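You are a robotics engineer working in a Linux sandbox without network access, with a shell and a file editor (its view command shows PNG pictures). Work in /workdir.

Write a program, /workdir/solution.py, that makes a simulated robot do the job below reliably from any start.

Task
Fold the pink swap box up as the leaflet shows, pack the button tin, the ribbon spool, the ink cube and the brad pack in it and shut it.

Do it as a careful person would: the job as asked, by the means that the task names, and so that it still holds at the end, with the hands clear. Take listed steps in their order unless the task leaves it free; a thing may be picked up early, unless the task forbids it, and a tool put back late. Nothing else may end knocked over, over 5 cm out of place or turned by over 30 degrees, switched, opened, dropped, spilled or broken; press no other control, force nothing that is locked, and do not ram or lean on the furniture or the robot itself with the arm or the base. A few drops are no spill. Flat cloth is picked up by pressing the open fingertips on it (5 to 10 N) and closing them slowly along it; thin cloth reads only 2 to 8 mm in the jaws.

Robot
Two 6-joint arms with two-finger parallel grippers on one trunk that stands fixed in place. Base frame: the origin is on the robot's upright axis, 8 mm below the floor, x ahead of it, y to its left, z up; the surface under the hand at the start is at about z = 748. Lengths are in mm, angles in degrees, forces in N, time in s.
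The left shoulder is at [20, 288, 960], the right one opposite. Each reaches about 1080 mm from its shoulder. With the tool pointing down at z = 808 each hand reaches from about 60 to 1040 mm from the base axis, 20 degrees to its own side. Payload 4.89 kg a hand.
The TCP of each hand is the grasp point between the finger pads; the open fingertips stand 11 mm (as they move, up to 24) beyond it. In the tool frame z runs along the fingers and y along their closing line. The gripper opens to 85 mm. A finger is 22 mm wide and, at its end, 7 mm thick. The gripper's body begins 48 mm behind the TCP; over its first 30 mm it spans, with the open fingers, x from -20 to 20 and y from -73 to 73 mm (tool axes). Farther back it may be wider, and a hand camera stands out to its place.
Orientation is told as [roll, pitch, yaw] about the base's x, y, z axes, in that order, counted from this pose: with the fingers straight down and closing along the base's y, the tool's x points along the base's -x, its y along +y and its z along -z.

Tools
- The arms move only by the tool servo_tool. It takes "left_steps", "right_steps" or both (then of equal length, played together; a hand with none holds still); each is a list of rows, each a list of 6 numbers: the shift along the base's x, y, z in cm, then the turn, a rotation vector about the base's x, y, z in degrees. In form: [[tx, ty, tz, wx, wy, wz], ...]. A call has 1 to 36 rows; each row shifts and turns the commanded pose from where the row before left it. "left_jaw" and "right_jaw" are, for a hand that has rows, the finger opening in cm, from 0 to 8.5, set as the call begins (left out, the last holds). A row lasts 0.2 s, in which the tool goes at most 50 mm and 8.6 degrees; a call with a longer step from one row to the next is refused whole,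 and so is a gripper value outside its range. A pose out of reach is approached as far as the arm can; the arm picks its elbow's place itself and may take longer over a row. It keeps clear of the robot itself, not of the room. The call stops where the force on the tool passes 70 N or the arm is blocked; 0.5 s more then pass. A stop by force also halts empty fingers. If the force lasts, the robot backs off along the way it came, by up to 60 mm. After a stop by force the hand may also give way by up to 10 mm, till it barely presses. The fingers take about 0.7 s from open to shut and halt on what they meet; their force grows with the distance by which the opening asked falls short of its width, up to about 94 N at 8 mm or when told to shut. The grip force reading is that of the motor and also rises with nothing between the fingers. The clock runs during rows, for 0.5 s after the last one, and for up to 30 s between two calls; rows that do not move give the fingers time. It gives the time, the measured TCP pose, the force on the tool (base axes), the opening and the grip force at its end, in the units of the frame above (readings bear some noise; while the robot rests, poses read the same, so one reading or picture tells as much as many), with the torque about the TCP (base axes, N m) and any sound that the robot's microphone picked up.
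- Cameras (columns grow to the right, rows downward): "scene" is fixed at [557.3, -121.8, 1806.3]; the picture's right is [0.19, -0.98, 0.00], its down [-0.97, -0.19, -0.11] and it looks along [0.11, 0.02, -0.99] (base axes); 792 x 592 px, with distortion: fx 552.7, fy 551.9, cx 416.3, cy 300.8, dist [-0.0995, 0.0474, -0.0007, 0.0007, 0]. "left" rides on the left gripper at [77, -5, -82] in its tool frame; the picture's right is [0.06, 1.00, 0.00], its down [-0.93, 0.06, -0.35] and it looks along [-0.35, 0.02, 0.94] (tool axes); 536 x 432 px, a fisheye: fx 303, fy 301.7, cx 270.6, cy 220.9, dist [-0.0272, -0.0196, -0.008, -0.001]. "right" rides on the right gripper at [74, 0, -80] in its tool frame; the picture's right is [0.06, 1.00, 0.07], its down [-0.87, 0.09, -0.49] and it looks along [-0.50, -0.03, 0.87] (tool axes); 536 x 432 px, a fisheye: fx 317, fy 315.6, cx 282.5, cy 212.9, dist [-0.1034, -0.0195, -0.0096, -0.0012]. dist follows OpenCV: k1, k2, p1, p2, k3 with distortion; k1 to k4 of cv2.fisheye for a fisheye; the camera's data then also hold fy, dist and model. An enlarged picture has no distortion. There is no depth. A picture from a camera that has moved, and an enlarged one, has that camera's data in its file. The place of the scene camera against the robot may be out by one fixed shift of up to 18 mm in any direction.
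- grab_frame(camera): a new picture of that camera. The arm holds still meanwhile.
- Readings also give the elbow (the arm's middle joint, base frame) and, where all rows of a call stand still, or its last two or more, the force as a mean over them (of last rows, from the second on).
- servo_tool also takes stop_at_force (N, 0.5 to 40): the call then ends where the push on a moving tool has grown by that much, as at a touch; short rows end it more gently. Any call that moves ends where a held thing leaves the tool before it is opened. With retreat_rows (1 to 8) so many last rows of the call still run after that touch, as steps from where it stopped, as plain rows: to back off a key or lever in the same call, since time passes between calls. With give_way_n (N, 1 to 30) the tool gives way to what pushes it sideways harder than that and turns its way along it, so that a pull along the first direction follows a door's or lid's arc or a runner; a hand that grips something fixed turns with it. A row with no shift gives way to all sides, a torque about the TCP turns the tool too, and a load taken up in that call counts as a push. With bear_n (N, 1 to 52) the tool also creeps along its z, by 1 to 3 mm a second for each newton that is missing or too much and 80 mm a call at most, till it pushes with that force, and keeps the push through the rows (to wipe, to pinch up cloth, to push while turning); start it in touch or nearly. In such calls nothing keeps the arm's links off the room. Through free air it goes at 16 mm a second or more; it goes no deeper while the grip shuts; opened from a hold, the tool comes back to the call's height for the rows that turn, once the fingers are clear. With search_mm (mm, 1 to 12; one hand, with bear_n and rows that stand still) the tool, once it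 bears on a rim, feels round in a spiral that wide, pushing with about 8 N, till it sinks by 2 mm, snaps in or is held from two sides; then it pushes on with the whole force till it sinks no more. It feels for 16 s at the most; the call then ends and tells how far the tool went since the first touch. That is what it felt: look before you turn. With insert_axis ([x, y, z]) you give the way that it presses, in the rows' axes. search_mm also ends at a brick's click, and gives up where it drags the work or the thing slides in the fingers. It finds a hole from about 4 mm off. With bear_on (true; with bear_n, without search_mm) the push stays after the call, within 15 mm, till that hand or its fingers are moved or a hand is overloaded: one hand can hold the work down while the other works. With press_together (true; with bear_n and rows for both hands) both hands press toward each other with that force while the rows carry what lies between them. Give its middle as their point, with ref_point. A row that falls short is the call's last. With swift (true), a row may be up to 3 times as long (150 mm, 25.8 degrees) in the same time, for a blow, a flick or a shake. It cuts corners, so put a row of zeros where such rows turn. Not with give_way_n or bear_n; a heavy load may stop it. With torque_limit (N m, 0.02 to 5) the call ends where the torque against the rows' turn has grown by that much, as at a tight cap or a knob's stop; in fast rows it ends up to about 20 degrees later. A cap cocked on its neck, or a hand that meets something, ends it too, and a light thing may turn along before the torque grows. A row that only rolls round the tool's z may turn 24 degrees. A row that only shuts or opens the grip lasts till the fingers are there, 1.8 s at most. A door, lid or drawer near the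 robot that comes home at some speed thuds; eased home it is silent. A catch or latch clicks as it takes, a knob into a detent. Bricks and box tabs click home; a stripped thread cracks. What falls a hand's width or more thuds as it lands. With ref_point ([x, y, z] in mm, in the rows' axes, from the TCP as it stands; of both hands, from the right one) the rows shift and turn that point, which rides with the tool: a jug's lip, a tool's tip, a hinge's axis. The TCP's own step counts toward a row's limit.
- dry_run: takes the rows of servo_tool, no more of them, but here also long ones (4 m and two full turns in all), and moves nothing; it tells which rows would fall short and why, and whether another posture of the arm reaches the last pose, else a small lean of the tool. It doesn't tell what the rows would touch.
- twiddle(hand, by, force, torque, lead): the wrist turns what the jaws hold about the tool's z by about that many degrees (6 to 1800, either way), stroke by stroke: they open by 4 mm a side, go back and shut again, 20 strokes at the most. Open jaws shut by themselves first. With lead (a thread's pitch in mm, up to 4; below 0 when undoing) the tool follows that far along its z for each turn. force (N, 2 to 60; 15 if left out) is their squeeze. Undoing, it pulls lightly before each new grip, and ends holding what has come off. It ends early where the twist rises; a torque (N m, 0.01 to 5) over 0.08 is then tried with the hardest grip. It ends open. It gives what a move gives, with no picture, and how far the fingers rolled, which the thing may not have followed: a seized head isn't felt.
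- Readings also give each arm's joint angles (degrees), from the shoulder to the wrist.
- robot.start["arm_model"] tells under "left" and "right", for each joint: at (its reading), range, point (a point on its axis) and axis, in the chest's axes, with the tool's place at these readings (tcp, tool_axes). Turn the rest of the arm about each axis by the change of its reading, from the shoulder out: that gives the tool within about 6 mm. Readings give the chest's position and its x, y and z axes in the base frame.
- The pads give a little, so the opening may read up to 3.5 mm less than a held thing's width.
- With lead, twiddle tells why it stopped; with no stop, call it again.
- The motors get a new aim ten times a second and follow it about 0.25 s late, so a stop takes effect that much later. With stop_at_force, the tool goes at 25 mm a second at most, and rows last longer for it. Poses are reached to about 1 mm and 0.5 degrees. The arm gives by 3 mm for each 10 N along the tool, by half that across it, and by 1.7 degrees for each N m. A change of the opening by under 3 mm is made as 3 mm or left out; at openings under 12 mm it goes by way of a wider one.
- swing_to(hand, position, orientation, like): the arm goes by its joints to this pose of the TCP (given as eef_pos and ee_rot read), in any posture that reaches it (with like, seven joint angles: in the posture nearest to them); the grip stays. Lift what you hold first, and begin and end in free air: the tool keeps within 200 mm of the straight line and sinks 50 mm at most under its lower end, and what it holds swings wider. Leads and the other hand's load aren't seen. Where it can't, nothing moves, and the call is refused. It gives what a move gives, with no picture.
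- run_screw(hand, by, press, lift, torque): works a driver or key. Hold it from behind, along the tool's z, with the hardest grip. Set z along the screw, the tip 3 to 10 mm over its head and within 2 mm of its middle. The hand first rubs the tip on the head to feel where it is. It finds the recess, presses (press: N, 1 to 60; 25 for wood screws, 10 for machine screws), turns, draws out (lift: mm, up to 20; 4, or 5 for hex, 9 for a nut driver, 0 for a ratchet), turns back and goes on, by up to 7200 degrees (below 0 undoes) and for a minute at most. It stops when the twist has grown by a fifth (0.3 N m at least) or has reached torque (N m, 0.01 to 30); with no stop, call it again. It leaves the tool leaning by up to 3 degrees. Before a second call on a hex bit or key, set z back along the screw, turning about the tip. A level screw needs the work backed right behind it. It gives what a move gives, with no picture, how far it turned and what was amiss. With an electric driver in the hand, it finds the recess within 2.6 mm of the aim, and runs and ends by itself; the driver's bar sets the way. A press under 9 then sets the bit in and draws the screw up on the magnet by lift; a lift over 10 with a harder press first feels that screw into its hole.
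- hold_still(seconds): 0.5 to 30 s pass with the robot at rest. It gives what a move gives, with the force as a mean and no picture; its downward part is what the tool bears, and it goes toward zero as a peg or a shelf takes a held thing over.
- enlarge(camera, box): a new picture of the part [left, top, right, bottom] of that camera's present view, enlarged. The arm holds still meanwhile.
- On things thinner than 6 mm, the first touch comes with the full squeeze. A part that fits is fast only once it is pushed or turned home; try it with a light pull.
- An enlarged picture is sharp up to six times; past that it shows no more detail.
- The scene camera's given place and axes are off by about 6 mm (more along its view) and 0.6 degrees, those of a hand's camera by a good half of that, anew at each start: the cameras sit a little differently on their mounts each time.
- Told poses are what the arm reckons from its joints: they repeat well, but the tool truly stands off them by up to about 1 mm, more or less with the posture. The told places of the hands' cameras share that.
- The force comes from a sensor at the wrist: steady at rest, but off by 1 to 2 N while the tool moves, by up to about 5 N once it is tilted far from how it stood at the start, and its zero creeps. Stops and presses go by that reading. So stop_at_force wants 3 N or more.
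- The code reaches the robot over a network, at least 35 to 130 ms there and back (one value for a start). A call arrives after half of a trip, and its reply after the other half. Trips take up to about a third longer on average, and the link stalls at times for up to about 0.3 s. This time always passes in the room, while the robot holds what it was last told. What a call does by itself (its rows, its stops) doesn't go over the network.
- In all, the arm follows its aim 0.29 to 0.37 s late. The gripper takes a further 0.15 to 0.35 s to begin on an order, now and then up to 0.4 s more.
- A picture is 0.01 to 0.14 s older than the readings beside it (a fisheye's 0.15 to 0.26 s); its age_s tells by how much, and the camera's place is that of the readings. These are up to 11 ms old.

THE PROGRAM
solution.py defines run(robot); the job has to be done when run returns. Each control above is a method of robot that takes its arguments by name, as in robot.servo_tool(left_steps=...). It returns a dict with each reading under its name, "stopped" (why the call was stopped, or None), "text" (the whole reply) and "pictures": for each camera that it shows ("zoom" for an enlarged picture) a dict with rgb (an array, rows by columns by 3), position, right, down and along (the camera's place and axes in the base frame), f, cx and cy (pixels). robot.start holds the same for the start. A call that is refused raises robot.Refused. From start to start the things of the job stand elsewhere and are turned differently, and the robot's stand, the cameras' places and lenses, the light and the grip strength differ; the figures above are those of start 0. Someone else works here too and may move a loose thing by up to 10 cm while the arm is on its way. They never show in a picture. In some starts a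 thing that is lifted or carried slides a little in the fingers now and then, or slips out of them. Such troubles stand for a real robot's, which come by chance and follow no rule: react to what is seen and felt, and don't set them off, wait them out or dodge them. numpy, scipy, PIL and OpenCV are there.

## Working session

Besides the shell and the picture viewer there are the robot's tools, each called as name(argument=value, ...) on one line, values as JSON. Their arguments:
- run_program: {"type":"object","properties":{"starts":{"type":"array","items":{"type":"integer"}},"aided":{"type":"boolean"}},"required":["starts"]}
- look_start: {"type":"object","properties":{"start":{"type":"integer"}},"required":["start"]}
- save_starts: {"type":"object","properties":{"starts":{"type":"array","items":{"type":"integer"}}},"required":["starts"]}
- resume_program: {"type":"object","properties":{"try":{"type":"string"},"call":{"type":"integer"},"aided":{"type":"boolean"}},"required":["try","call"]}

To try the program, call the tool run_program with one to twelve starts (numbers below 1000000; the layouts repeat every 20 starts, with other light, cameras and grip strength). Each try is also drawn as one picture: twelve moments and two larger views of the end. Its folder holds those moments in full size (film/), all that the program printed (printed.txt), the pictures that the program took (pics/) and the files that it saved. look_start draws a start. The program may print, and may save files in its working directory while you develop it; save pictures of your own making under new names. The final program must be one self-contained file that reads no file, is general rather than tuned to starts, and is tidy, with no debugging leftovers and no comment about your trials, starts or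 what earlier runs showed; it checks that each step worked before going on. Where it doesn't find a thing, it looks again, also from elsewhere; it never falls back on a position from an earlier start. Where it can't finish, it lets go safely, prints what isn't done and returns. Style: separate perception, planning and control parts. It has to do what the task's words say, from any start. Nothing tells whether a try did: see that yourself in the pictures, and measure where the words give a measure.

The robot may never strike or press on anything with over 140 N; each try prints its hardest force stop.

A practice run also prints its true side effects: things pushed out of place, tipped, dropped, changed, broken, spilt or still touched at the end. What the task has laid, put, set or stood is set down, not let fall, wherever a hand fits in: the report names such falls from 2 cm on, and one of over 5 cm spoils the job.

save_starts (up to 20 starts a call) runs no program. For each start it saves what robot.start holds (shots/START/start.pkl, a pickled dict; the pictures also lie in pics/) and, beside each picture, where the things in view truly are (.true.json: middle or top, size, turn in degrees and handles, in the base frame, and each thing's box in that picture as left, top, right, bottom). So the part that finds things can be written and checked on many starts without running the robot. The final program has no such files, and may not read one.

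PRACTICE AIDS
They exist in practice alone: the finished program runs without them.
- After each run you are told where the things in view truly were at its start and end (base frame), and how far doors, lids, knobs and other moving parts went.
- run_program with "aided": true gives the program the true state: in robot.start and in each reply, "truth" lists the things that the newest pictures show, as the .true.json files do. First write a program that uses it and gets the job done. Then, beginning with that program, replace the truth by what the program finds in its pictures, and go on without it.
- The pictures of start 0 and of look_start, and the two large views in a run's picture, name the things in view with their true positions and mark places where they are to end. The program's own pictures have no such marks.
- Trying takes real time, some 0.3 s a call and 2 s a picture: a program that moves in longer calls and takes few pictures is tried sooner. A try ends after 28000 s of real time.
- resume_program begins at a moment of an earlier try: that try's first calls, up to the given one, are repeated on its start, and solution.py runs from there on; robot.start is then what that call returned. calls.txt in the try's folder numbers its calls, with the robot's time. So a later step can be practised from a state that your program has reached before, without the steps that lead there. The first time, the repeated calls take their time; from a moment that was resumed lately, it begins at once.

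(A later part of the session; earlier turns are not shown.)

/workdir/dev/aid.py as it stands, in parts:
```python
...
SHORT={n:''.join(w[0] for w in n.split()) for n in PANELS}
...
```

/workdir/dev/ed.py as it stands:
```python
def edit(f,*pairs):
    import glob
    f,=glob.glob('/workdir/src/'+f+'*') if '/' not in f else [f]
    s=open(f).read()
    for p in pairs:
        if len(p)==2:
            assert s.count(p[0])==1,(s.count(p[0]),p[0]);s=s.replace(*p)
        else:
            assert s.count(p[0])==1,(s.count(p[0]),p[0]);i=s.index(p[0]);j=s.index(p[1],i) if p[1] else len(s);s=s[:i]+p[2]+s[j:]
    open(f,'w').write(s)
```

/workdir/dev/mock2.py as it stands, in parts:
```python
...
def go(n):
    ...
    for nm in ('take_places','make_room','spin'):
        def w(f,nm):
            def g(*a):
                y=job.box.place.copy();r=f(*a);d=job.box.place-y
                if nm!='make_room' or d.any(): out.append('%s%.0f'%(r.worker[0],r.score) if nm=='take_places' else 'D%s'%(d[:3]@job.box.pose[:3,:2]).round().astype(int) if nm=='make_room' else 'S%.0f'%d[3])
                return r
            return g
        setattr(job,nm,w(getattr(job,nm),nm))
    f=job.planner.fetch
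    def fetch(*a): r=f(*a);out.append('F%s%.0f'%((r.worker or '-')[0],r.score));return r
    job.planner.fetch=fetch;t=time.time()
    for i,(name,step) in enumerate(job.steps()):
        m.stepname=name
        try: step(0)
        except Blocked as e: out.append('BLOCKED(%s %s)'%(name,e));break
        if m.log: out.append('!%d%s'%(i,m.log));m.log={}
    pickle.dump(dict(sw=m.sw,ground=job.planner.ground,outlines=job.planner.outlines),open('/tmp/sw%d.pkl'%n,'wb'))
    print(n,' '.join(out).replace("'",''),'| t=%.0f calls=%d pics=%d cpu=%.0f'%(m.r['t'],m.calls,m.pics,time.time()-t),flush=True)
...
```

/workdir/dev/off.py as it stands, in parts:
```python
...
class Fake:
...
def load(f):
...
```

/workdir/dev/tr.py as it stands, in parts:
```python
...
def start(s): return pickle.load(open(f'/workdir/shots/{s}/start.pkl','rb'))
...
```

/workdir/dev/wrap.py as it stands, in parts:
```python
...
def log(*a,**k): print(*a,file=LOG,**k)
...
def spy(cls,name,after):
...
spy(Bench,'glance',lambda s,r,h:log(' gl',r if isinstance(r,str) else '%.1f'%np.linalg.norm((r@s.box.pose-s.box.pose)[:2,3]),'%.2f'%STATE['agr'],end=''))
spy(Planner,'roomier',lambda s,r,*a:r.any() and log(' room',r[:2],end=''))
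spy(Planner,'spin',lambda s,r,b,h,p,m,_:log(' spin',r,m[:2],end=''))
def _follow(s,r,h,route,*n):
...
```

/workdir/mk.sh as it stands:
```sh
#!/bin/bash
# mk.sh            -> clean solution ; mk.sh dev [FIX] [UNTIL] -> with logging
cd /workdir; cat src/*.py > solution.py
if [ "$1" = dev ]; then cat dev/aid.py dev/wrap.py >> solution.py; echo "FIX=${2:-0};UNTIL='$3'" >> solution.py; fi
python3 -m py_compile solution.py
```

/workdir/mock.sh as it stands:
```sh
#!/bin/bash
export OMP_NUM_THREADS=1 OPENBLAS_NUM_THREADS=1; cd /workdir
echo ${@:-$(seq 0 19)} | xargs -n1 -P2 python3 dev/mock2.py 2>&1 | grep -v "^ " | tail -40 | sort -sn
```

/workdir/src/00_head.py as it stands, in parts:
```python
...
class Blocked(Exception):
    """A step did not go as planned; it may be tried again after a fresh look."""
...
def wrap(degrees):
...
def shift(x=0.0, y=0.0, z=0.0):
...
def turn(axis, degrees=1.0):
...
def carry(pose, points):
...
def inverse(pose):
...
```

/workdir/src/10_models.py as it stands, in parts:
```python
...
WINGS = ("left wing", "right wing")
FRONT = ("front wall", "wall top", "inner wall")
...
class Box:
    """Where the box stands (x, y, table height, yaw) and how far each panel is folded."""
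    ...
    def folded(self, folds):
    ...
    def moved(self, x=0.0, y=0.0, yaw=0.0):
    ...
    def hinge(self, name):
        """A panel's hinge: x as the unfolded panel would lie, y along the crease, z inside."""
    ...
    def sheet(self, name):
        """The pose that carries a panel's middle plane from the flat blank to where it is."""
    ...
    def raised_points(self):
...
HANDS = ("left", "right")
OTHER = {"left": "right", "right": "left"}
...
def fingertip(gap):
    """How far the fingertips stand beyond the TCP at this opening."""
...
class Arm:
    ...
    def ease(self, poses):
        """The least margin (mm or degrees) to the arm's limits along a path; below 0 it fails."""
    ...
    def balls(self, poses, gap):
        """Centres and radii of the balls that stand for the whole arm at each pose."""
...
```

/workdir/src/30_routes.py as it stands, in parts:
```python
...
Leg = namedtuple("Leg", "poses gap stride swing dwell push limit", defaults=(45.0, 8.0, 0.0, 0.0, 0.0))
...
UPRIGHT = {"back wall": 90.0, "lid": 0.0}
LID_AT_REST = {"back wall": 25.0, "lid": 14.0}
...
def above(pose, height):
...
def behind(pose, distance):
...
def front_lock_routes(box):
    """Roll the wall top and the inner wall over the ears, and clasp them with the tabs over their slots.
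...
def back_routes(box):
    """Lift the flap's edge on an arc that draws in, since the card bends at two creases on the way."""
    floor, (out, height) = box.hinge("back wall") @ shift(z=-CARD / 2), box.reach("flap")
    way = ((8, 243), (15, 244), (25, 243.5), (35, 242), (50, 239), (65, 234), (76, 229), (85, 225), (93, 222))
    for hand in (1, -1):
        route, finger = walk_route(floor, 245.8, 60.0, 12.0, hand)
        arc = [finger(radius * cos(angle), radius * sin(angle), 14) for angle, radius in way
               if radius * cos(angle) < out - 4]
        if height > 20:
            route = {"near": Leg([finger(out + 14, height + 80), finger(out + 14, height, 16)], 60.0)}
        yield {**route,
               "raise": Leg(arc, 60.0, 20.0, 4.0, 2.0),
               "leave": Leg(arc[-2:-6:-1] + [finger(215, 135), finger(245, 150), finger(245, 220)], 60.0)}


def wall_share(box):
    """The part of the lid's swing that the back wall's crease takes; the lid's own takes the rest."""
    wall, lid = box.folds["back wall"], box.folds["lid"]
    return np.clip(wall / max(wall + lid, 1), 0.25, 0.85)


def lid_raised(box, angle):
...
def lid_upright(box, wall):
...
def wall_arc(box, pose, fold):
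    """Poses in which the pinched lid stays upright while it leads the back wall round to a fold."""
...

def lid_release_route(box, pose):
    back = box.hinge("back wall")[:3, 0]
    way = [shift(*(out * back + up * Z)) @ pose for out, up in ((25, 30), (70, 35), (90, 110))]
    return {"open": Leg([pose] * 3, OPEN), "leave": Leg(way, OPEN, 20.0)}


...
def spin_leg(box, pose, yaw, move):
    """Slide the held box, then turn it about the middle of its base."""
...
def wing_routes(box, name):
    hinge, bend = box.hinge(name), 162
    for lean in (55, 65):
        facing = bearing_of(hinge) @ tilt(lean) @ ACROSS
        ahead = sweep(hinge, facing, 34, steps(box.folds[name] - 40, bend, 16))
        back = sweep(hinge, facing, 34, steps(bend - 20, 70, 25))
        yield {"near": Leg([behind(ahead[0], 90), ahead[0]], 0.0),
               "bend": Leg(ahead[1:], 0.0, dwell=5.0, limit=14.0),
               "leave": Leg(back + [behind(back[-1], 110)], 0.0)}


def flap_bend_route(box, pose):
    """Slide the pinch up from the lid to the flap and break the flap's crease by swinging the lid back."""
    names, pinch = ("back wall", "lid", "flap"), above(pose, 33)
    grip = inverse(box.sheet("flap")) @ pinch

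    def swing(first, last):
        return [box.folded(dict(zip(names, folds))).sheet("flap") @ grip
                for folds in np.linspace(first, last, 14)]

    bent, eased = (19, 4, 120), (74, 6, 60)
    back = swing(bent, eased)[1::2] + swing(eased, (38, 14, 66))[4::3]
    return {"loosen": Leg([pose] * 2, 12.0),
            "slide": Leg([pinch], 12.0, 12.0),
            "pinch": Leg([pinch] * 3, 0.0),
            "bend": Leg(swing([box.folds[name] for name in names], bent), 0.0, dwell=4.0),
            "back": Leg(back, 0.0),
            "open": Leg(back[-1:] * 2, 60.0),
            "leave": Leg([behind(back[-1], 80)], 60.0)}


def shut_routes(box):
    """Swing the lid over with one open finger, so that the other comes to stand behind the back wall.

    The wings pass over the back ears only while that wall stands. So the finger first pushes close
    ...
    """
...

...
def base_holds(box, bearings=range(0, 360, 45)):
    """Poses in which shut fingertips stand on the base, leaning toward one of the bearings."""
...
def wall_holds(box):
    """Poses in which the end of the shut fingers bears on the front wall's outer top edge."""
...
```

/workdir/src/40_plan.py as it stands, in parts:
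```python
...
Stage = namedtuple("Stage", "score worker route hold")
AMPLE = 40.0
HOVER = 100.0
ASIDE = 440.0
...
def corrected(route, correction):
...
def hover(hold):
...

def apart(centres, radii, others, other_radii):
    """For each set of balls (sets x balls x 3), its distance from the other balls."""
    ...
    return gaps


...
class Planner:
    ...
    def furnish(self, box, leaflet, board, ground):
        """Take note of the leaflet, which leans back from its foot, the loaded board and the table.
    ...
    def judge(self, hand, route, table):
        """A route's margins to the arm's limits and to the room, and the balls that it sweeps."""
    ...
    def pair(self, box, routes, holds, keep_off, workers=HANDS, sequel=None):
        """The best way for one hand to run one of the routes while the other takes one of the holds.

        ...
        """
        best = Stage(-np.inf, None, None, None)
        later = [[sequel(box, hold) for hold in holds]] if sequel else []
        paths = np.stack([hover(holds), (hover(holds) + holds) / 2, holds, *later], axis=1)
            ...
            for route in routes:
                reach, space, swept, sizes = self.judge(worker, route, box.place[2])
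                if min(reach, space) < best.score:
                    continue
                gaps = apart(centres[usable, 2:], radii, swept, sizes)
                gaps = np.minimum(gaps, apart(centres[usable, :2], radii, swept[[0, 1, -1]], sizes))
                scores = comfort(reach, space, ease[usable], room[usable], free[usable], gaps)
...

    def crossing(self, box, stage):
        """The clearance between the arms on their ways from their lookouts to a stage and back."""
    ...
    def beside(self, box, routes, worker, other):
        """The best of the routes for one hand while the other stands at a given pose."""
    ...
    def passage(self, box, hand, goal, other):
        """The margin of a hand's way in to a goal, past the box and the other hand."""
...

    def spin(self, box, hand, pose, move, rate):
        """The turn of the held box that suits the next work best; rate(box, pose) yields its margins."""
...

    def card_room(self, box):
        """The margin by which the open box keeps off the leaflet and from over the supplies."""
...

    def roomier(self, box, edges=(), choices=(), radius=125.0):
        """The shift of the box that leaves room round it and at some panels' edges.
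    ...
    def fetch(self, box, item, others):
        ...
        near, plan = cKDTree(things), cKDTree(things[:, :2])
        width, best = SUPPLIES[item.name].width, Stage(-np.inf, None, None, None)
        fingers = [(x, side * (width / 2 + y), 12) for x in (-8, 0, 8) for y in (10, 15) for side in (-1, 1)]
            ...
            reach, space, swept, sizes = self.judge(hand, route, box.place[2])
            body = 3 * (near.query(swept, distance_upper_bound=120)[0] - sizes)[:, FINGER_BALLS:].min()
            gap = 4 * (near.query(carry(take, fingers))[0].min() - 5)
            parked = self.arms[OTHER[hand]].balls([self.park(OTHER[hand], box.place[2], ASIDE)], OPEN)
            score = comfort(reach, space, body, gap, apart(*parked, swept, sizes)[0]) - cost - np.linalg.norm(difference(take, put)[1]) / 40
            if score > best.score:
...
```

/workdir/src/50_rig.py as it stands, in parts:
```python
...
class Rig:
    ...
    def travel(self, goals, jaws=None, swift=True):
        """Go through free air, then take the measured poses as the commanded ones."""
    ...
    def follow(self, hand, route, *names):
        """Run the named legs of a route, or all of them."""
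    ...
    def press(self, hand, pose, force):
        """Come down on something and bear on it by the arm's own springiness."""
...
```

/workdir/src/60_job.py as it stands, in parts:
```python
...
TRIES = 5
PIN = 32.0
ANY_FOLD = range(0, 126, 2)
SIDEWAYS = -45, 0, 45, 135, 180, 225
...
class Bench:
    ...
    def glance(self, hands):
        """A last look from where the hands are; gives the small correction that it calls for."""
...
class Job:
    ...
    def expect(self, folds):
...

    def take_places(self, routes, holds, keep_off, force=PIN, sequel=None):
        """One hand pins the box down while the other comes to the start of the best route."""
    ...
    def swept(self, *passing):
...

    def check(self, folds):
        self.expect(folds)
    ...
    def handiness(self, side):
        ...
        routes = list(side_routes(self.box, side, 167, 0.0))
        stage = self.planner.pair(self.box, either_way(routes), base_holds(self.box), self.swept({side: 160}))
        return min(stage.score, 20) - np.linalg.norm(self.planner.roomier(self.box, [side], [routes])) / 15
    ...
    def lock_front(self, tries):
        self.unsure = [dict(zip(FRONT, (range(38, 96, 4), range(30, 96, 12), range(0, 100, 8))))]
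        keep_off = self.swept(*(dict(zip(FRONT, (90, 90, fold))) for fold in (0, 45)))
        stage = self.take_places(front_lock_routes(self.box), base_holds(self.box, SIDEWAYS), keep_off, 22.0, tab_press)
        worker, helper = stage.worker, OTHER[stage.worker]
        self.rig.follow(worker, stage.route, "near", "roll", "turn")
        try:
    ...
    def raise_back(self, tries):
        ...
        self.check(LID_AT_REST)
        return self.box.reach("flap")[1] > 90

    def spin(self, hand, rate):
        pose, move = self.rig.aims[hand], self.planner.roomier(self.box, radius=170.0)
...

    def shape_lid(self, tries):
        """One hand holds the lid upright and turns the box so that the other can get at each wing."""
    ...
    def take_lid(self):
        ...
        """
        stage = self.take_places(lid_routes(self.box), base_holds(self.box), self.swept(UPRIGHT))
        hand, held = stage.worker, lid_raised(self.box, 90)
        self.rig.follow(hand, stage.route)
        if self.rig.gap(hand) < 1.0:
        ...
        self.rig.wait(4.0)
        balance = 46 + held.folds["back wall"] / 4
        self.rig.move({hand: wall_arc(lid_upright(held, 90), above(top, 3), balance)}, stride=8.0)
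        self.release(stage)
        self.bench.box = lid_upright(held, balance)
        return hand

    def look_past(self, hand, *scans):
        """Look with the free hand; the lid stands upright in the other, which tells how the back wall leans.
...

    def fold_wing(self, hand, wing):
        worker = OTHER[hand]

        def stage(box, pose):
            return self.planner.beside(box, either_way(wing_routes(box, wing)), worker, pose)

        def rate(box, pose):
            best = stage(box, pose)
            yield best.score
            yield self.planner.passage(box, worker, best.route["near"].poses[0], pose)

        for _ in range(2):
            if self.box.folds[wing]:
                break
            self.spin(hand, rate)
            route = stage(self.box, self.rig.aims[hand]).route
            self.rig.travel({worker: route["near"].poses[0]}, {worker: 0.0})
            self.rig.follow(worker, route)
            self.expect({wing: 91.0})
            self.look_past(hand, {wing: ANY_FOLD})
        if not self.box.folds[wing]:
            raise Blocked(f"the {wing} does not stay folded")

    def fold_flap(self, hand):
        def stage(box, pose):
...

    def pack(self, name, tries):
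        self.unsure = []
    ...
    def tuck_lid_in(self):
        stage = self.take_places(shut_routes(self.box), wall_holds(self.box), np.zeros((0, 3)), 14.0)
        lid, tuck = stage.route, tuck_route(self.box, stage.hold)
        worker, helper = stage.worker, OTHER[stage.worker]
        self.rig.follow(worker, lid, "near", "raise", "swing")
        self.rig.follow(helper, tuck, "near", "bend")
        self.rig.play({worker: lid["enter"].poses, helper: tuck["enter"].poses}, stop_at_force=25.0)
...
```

```bash
cd /workdir && cp -r src /tmp/src_061 && cat > /tmp/e.py <<'E'
exec(open('dev/ed.py').read())
edit('30',
('''    """Lift the flap's edge on an arc that draws in, since the card bends at two creases on the way."""
''','''    """Lift the flap's edge; the finger climbs faster than the edge, or only the lid's crease would bend."""
'''),
("((8, 243), (15, 244), (25, 243.5), (35, 242), (50, 239), (65, 234), (76, 229), (85, 225), (93, 222))","((8, 243), (15, 244.5), (25, 246), (35, 247), (50, 248), (65, 247), (76, 243), (85, 237), (93, 232))"),
("0.25, 0.85)","0.2, 0.85)"),
("box.hinge(name), 162","box.hinge(name), 172"),
('''def lid_release_route(''','''def balanced(box):
    """The box with its lid upright and its back wall where the two set creases' springs balance."""
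    return lid_upright(box, 46 + lid_raised(box, 90).folds["back wall"] / 4)


def lid_release_route('''),
)
edit('40',
('    def spin(self, box, hand, pose, move, rate):','    def card_room(','''    def wing_stage(self, wing, box, hand, pose):
        return self.beside(box, either_way(wing_routes(box, wing)), OTHER[hand], pose)

    def flap_stage(self, box, hand, pose):
        return self.pair(box, [flap_bend_route(box, pose)], base_holds(box), box.raised_points(), [hand])

    def shut_stage(self, box):
        return self.pair(box, either_way(shut_routes(box)), wall_holds(box), np.zeros((0, 3)))

    def margins(self, panel, box, hand, pose):
        """The margins for folding a wing or the flap while a hand at this pose holds the lid.

        The box stays as it stands for the flap, so it must suit the packing and the shutting too.
        """
        if panel in WINGS:
            stage = self.wing_stage(panel, box, hand, pose)
            yield stage.score
            yield self.passage(box, OTHER[hand], stage.route["near"].poses[0], pose)
        else:
            rest = lid_raised(box, 40).folded({"flap": 66.0})
            yield self.card_room(rest)
            stage = self.flap_stage(box, hand, pose)
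            yield stage.score
            yield self.passage(box, OTHER[hand], hover(stage.hold), pose)
            yield self.shut_stage(rest).score

    def spin(self, panel, box, hand, pose):
        """The shift and turn of the held box that suit the folding of a panel best, with their score."""
        move, best = self.roomier(box, radius=170.0), (-np.inf, 0)
        for yaw in sorted(range(-300, 301, 15), key=abs):
            leg, cost = spin_leg(box, pose, yaw, move), abs(yaw) / 40
            reach, space, _, _ = self.judge(hand, {"spin": leg}, box.place[2])
            score = min(15 + reach, space, AMPLE)
            if reach <= 0 or score - cost <= best[0]:
                continue
            for margin in self.margins(panel, box.moved(*move[:2], yaw), hand, leg.poses[-1]):
                score = min(score, margin)
                if score - cost <= best[0]:
                    break
            best = max(best, (score - cost, yaw))
        return best[0], move, best[1]

    def lid_stage(self, box):
        """The best way to take hold of the lid, in view of the folds to be made with that grip."""
        keep_off, holds, best = swept(box, UPRIGHT), base_holds(box), NO_STAGE
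        panels = [wing for wing in WINGS if box.folds[wing] < 45] + ["flap"]
        stages = [self.pair(box, [route], holds, keep_off, [hand])
                  for route in either_way(lid_routes(box)) for hand in HANDS]
        for stage in sorted(stages, key=lambda stage: -stage.score):
            grip = inverse(lid_raised(box, 90).sheet("lid")) @ stage.route["pinch"].poses[0]
            score, held = stage.score, balanced(box)
            for panel in panels:
                if best.score < min(score, AMPLE / 2):
                    score = min(score, self.spin(panel, held, stage.worker, held.sheet("lid") @ grip)[0])
            if best.score < min(score, AMPLE / 2):
                best = stage._replace(score=score)
        return best

'''),
('AMPLE = 40.0\n','NO_STAGE = Stage(-np.inf, None, None, None)\nAMPLE, CRAMPED = 40.0, -12.0\n'),
("        best = Stage(-np.inf, None, None, None)\n","        best = NO_STAGE\n"),
(".width, Stage(-np.inf, None, None, None)",".width, NO_STAGE"),
('def apart(','''def swept(box, *passing):
    """Points of the card above the table, as it stands and as it passes through some folds."""
    return np.vstack([box.folded(folds).raised_points() for folds in ({}, *passing)])


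def apart('''),
)
s=open('src/40_plan.py').read()
import re
s=s.replace('space, swept, sizes','space, track, sizes').replace('radii, swept, sizes','radii, track, sizes').replace('swept[[0, 1, -1]]','track[[0, 1, -1]]').replace('near.query(swept,','near.query(track,').replace('*parked, swept,','*parked, track,')
open('src/40_plan.py','w').write(s)
edit('60',
('    def take_places(self','    def check(','''    def take_places(self, stage):
        """One hand comes to the start of its route and the other over its hold; both are then put right."""
        if stage.score < CRAMPED:
            raise Blocked("the arms have no room for it")
        worker, holder, first = stage.worker, OTHER[stage.worker], next(iter(stage.route.values()))
        self.rig.travel({worker: first.poses[0], holder: hover(stage.hold)},
                        {worker: first.gap, holder: 0.0})
        correction = self.bench.glance(HANDS)
        return stage._replace(route=corrected(stage.route, correction), hold=correction @ stage.hold)

    def pin(self, stage, force=32.0):
        self.rig.press(OTHER[stage.worker], stage.hold, force)

    def release(self, stage):
        self.rig.move({OTHER[stage.worker]: [above(stage.hold, 8), hover(stage.hold)]})

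    def work(self, routes, *passing):
        """Run one of the routes on the pinned box, whose panels pass through the given folds."""
        stage = self.planner.pair(self.box, either_way(routes), base_holds(self.box), swept(self.box, *passing))
        stage = self.take_places(stage)
        self.pin(stage)
        self.rig.follow(stage.worker, stage.route)
        self.release(stage)

'''),
("PIN = 32.0\n",""),
("self.swept({side: 160})","swept(self.box, {side: 160})"),
('''        keep_off = self.swept(*(''','        worker, helper = stage.worker, OTHER[stage.worker]\n        self.rig.follow(worker, stage.route, "near", "roll"','''        keep_off = swept(self.box, *(dict(zip(FRONT, (90, 90, fold))) for fold in (0, 45)))
        routes, holds = either_way(front_lock_routes(self.box)), base_holds(self.box, SIDEWAYS)
        stage = self.take_places(self.planner.pair(self.box, routes, holds, keep_off, sequel=tab_press))
        self.pin(stage, 22.0)
'''),
('self.box.reach("flap")[1] > 90','self.box.reach("flap")[1] > 60'),
('    def spin(self, hand, rate):','    def shape_lid(','''    def spin(self, hand, panel):
        pose = self.rig.aims[hand]
        score, move, yaw = self.planner.spin(panel, self.box, hand, pose)
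        if score < 2 * CRAMPED:
            raise Blocked(f"the arms have no room to fold the {panel}")
        self.rig.follow(hand, {"spin": spin_leg(self.box, pose, yaw, move)})
        self.bench.box = self.box.moved(*move[:2], yaw)

'''),
('''        stage = self.take_places(lid_routes(self.box), base_holds(self.box), self.swept(UPRIGHT))
        hand, held = stage.worker, lid_raised(self.box, 90)
''','''        stage = self.take_places(self.planner.lid_stage(self.box))
        hand, held, eased = stage.worker, lid_raised(self.box, 90), balanced(self.box)
        self.pin(stage)
'''),
('''        balance = 46 + held.folds["back wall"] / 4
        self.rig.move({hand: wall_arc(lid_upright(held, 90), above(top, 3), balance)}, stride=8.0)
        self.release(stage)
        self.bench.box = lid_upright(held, balance)
''','''        self.rig.move({hand: wall_arc(lid_upright(held, 90), above(top, 3), eased.folds["back wall"])}, stride=8.0)
        self.release(stage)
        self.bench.box = eased
'''),
('    def fold_wing(self','    def pack(','''    def fold_wing(self, hand, wing):
        worker = OTHER[hand]
        for _ in range(2):
            if self.box.folds[wing]:
                break
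            self.spin(hand, wing)
            route = self.planner.wing_stage(wing, self.box, hand, self.rig.aims[hand]).route
            self.rig.travel({worker: route["near"].poses[0]}, {worker: 0.0})
            self.rig.follow(worker, route)
            self.expect({wing: 91.0})
            self.look_past(hand, {wing: ANY_FOLD})
        if not self.box.folds[wing]:
            raise Blocked(f"the {wing} does not stay folded")

    def fold_flap(self, hand):
        self.spin(hand, "flap")
        self.look_past(hand)
        stage = self.planner.flap_stage(self.box, hand, self.rig.aims[hand])
        self.rig.travel({OTHER[hand]: hover(stage.hold)}, {OTHER[hand]: 0.0})
        self.pin(stage)
        self.rig.follow(hand, stage.route)
        self.release(stage)

'''),
('''        stage = self.take_places(shut_routes(self.box), wall_holds(self.box), np.zeros((0, 3)), 14.0)
''','''        """One hand backs the box at its front wall while the other swings the lid over."""
        stage = self.take_places(self.planner.shut_stage(self.box))
'''),
('''        self.rig.follow(worker, lid, "near", "raise", "swing")
''','''        self.rig.move({helper: [above(stage.hold, height) for height in (8, 2, -3.5)]})
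        self.rig.follow(worker, lid, "near", "raise", "swing")
'''),
)
edit('dev/wrap.py',("spy(Planner,'spin',lambda s,r,b,h,p,m,_:log(' spin',r,m[:2],end=''))","spy(Planner,'spin',lambda s,r,n,b,h,p:log(' spin',h[0],SHORT[n],'%.0f'%r[0],r[2],r[1][:2] if r[1].any() else '',end=''))"),
("spy(Planner,'roomier',lambda s,r,*a:r.any()","spy(Planner,'roomier',lambda s,r,*a:len(a)>1 and r.any()"))
edit('dev/mock2.py',("    f=job.planner.fetch\n","    fs=job.planner.spin\n    def spin(*a): r=fs(*a);m.sp=r[0];return r\n    job.planner.spin=spin\n    f=job.planner.fetch\n"),("'S%.0f'%d[3]","'S%.0f:%.0f'%(d[3],m.sp)"))
E
python3 /tmp/e.py && ./mk.sh dev && grep -n "swept" src/40_plan.py src/60_job.py && time ./mock.sh 58 18
```

```text
src/40_plan.py:34:def swept(box, *passing):
src/40_plan.py:230:        keep_off, holds, best = swept(box, UPRIGHT), base_holds(box), NO_STAGE
src/60_job.py:210:        stage = self.planner.pair(self.box, either_way(routes), base_holds(self.box), swept(self.box, *passing))
src/60_job.py:237:        stage = self.planner.pair(self.box, either_way(routes), base_holds(self.box), swept(self.box, {side: 160}))
src/60_job.py:270:        keep_off = swept(self.box, *(dict(zip(FRONT, (90, 90, fold))) for fold in (0, 45)))
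18 l22 D[  7 175] l35 l39 r39 l39 r38 r38 l35 l37 l10 r39 BLOCKED(fold the lids wings and flap the arms have no room for it) | t=275 calls=118 pics=42 cpu=26
58 l35 D[ -8 201] r35 l37 r39 l39 l38 r38 l38 l37 l10 r39 r-11 S-135:35 S45:38 S120:-17 Fr39 Fr39 Fr35 Fr24 r36 | t=477 calls=213 pics=67 cpu=32
real	0m32.828s
user	0m58.369s
sys	0m1.616s
```

```bash
cd /workdir && cat > dev/t_lid.py <<'E'
exec(open('/workdir/dev/off.py').read())
n=int(sys.argv[1]);D=pickle.load(open('/tmp/sw%d.pkl'%n,'rb'))
last=[s for s in D['sw'] if s[0]=='raise the back wall'][-1];box=Box(*last[5]).folded({**last[6],**LID_AT_REST})
job=Job(Fake(tr.start(n)));P=job.planner;P.furnish(box,D['outlines'][0][0],D['outlines'][1][0],D['ground']);print(box.place)
held=balanced(box);move=P.roomier(held,radius=170.);print(move)
for route in either_way(lid_routes(box)):
  for hand in HANDS:
    st=P.pair(box,[route],base_holds(box),swept(box,UPRIGHT),[hand]);pose=held.sheet('lid')@inverse(lid_raised(box,90).sheet('lid'))@route['pinch'].poses[0]
    print(hand,'%.0f'%st.score,[(round(r[0]),r[2]) for r in (P.spin(w,held,hand,pose) for w in WINGS) if r[0]>-1e9])
    if st.score<0: continue
    for yaw in range(-300,301,15):
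        leg=spin_leg(held,pose,yaw,move);reach,space,_,_=P.judge(hand,{'s':leg},box.place[2])
        if reach>0:
            m=np.array(list(P.margins('flap',held.moved(*move[:2],yaw),hand,leg.poses[-1]))).round()
            if m.min()>-60: print('   ',yaw,round(reach),round(space),m)
E
python3 dev/t_lid.py 18 & python3 dev/t_lid.py 58 > /tmp/o58; wait; cat /tmp/o58
```

```text
[687.8  96.1 732.2 151.3]
[0. 0. 0.]
left -21 [(38, -30), (38, 30)]
right 39 [(31, 105), (38, 30)]
    15 135 146 [ 11. -47.  34.  36.]
    30 125 146 [-39.   5. 131.  36.]
left -104 []
right 39 [(32, -135), (39, 30)]
    -150 15 145 [ 71. -17.  36.  36.]
    -135 57 145 [ 75. -16.  30.  36.]
    -105 90 145 [110. -14. -42.  19.]
    15 57 146 [ 11. -47.  34.  36.]
    30 25 146 [-39.   5.  93.  36.]
[693.6  67.5 722.  151.1]
[0. 0. 0.]
left -24 [(38, -30), (38, 30)]
right 39 [(36, 105), (39, 15)]
    -105 3 141 [ 91. -16. -39.  30.]
    0 144 141 [ 52. -48.  34.  36.]
    15 142 140 [  4. -10.  39.  36.]
    30 132 140 [-50.  35. 129.  36.]
left -104 []
right 39 [(32, -135), (39, 15)]
    -165 15 141 [ 56. -16.  23.  36.]
    -150 51 141 [ 51. -17.  87.  36.]
    -135 73 141 [ 56. -16.  24.  36.]
    -105 86 141 [ 91. -14. -39.  30.]
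    0 86 141 [ 52. -48.  34.  36.]
    15 53 140 [  4. -10.  93.  36.]
    30 21 140 [-50.  17. 103.  36.]
```

```bash
cd /workdir && cat > /tmp/t2.py <<'E'
src=open('/workdir/dev/t_lid.py').read();exec(src[:src.index('for route in')])
route=either_way(lid_routes(box))[1];hand='right';pose=held.sheet('lid')@inverse(lid_raised(box,90).sheet('lid'))@route['pinch'].poses[0]
for yaw in range(-165,46,15):
    b=held.moved(0,0,yaw);p=spin_leg(held,pose,yaw,move).poses[-1];st=P.flap_stage(b,hand,p)
    reach,space,track,sizes=P.judge(hand,st.route,b.place[2]);arm=P.arms[OTHER[hand]]
    path=np.array([hover(st.hold),st.hold]);c,r=arm.balls(path,0.)
    G=np.linalg.norm(track[:,:,None]-c[1],axis=-1)-sizes[:,None]-r;i=np.unravel_index(G.argmin(),G.shape)
    loc=inverse(b.pose)@st.hold
    print(yaw,'%.0f'%st.score,'reach %.0f space %.0f ease %.0f gap %.0f'%(reach,space,2*arm.ease(path),G.min()),i,'free %.0f'%(3*(cKDTree(b.raised_points()).query(c[:,:13])[0]-r[:13]).min()),'cross %.0f'%P.crossing(b,st),carry(loc,(0,0,24)).round(),(-loc[:3,2]).round(2))
E
python3 /tmp/t2.py 58
```

```text
[693.6  67.5 722.  151.1]
[0. 0. 0.]
-165 -16 reach -3 space 148 ease 80 gap -11 (np.int64(19), np.int64(19), np.int64(12)) free 14 cross 24 [-42.  36.   8.] [-0.5  0.   0.9]
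-150 -17 reach 32 space 147 ease 89 gap -10 (np.int64(19), np.int64(19), np.int64(12)) free -10 cross 23 [-42. -36.  10.] [-0.6  0.   0.8]
-135 -16 reach 43 space 146 ease 85 gap -1 (np.int64(19), np.int64(19), np.int64(13)) free -10 cross 12 [-42. -36.  10.] [-0.6  0.   0.8]
-120 -15 reach 38 space 146 ease 10 gap 14 (np.int64(27), np.int64(10), np.int64(19)) free -9 cross 30 [42.  0. 10.] [0.6 0.  0.8]
-105 -14 reach 43 space 146 ease 85 gap 27 (np.int64(28), np.int64(10), np.int64(19)) free -9 cross 30 [42.  0. 10.] [0.6 0.  0.8]
-90 8 reach 57 space 147 ease 93 gap 11 (np.int64(29), np.int64(10), np.int64(19)) free 15 cross 30 [42. -0.  8.] [0.5 0.  0.9]
-75 7 reach 11 space 148 ease 89 gap 40 (np.int64(23), np.int64(10), np.int64(19)) free 15 cross 30 [42.  0.  8.] [ 0.5 -0.   0.9]
-60 -34 reach -31 space 149 ease 108 gap 22 (np.int64(26), np.int64(10), np.int64(15)) free 41 cross 19 [42.  0.  6.] [0.3 0.  0.9]
-45 -61 reach -58 space 150 ease 111 gap 22 (np.int64(26), np.int64(10), np.int64(15)) free 41 cross 30 [42.  0.  6.] [ 0.3 -0.   0.9]
-30 -73 reach -70 space 144 ease 109 gap 22 (np.int64(26), np.int64(10), np.int64(15)) free 41 cross 30 [42.  0.  6.] [ 0.3 -0.   0.9]
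-15 -68 reach -65 space 141 ease 113 gap -10 (np.int64(26), np.int64(14), np.int64(16)) free 87 cross 2 [0. 0. 6.] [-0.  -0.3  0.9]
0 -48 reach -45 space 139 ease 110 gap -10 (np.int64(26), np.int64(14), np.int64(16)) free 87 cross 2 [0. 0. 6.] [-0.  -0.3  0.9]
15 -10 reach -8 space 139 ease 103 gap 22 (np.int64(26), np.int64(10), np.int64(15)) free 41 cross 30 [42. -0.  6.] [0.3 0.  0.9]
30 17 reach 21 space 140 ease 102 gap 30 (np.int64(19), np.int64(16), np.int64(14)) free 51 cross 26 [-0. 36.  6.] [ 0.3 -0.3  0.9]
45 -13 reach -10 space 143 ease 110 gap -1 (np.int64(26), np.int64(13), np.int64(17)) free 62 cross 4 [0. 0. 6.] [-0.2 -0.2  0.9]
```

```bash
cd /workdir && cat > /tmp/e.py <<'E'
exec(open('dev/ed.py').read())
edit('30',
('def flap_bend_route(','def shut_routes(','''def flap_routes(box, pose):
    """Slide the pinch up from the lid to the flap and break the flap's crease by swinging the lid back."""
    names, bent, eased = ("back wall", "lid", "flap"), (19, 4, 120), (74, 6, 60)

    def swing(first, last):
        return [box.folded(dict(zip(names, folds))).sheet("flap") @ inverse(box.sheet("flap"))
                for folds in np.linspace(first, last, 14)]

    there = swing([box.folds[name] for name in names], bent)
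    back = swing(bent, eased)[1::2] + swing(eased, (38, 14, 66))[4::3]
    for lean in (0, 20, -20):
        pinch = above(pose, 33) @ shift(z=fingertip(0)) @ turn(Y, lean) @ shift(z=-fingertip(0))
        yield {"loosen": Leg([pose] * 2, 12.0),
               "slide": Leg([pinch], 12.0, 12.0),
               "pinch": Leg([pinch] * 3, 0.0),
               "bend": Leg([move @ pinch for move in there], 0.0, dwell=4.0),
               "back": Leg([move @ pinch for move in back], 0.0),
               "open": Leg([back[-1] @ pinch] * 2, 60.0),
               "leave": Leg([behind(back[-1] @ pinch, 80)], 60.0)}


'''))
edit('40',("[flap_bend_route(box, pose)]","list(flap_routes(box, pose))"),
('    def lid_stage(','    def card_room(','''    def lid_stage(self, box):
        """The best way to take hold of the lid, in view of the folds to be made with that grip."""
        keep_off, holds, held = swept(box, UPRIGHT), base_holds(box), balanced(box)
        panels = [wing for wing in WINGS if box.folds[wing] < 45] + ["flap"]
        stages = sorted((self.pair(box, [route], holds, keep_off, [hand])
                         for route in either_way(lid_routes(box)) for hand in HANDS), key=lambda stage: -stage.score)
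        best, outlook = stages[0], -np.inf
        for stage in stages:
            pose = held.sheet("lid") @ inverse(lid_raised(box, 90).sheet("lid")) @ stage.route["pinch"].poses[0]
            score = min(stage.score, AMPLE / 2)
            for panel in panels:
                if score > outlook:
                    score = min(score, self.spin(panel, held, stage.worker, pose)[0])
            if score > outlook:
                best, outlook = stage, score
        return best

'''))
E
python3 /tmp/e.py && ./mk.sh dev && time ./mock.sh | sed 's/^\([0-9]*\) .* \([lr]-\?[0-9]* \(!.*\)\?S.*\)/\1 \2/' 
```

```text
0 l39 S45:38 S-135:35 S90:33 Fr40 Fr39 Fr39 Fr39 l36 | t=458 calls=206 pics=64 cpu=47
1 l39 S15:39 S-135:35 S60:34 Fr39 Fr39 Fr39 Fr39 l36 | t=454 calls=206 pics=64 cpu=40
2 l39 S45:38 S-150:35 S90:33 Fr39 Fr39 Fr39 Fr39 l36 | t=460 calls=206 pics=64 cpu=46
3 l39 S75:37 S-90:34 S15:35 Fr39 Fr40 Fr39 Fr39 l35 | t=477 calls=220 pics=70 cpu=43
4 l39 S45:38 S-150:35 S75:33 Fr39 Fr40 Fr39 Fr39 l35 | t=460 calls=206 pics=64 cpu=47
5 l39 S45:38 S-75:37 S45:34 Fr39 Fr39 Fr39 Fr38 l35 | t=465 calls=213 pics=67 cpu=45
6 r39 S45:37 S-135:36 S150:14 Fr39 Fr39 Fr39 Fr37 l31 | t=477 calls=220 pics=70 cpu=43
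7 l39 S45:38 S-135:35 S90:33 Fr39 Fr39 Fr39 Fr39 l36 | t=458 calls=206 pics=64 cpu=44
8 r39 S45:38 S-135:36 S150:14 Fr39 Fr39 Fr39 Fr36 l21 | t=474 calls=220 pics=70 cpu=49
9 l39 S90:37 S-75:37 S-15:35 Fr38 Fr39 Fr39 Fr39 l36 | t=481 calls=220 pics=70 cpu=42
10 l39 S75:37 S-60:37 S45:34 Fr39 Fr39 Fr39 Fr39 l35 | t=481 calls=220 pics=70 cpu=41
11 r39 S15:39 S-60:37 S75:31 Fr37 Fr36 Fr39 Fr34 r32 | t=461 calls=206 pics=64 cpu=34
12 r38 S15:39 S-135:36 S0:31 Fr30 Fr39 Fr39 Fr39 r30 | t=466 calls=213 pics=67 cpu=53
13 l39 S-135:36 S30:36 S120:33 Fr39 Fr39 Fr39 Fr39 l36 | t=486 calls=227 pics=73 cpu=36
14 l38 S45:37 S-60:38 S45:34 Fr31 Fr37 Fr29 Fr35 l35 | t=494 calls=227 pics=73 cpu=42
15 l39 S0:39 S-150:35 S105:33 Fr39 Fr39 Fr39 Fr37 l36 | t=460 calls=206 pics=64 cpu=42
16 l39 S-15:39 S-90:34 S30:35 Fr38 Fr39 Fr39 Fr39 l35 | t=478 calls=220 pics=70 cpu=35
17 l39 S75:38 S-165:35 S75:34 Fl37 Fl39 Fl39 Fl39 l36 | t=472 calls=213 pics=67 cpu=32
18 r39 S105:29 S-45:31 S-45:27 Fr39 Fr39 Fr39 Fr22 r36 | t=471 calls=213 pics=67 cpu=35
19 r39 S15:37 S-75:37 S-30:23 Fr39 Fr39 Fr39 Fr38 r23 | t=471 calls=213 pics=67 cpu=57
real	7m34.161s
user	14m11.457s
sys	0m17.658s
```

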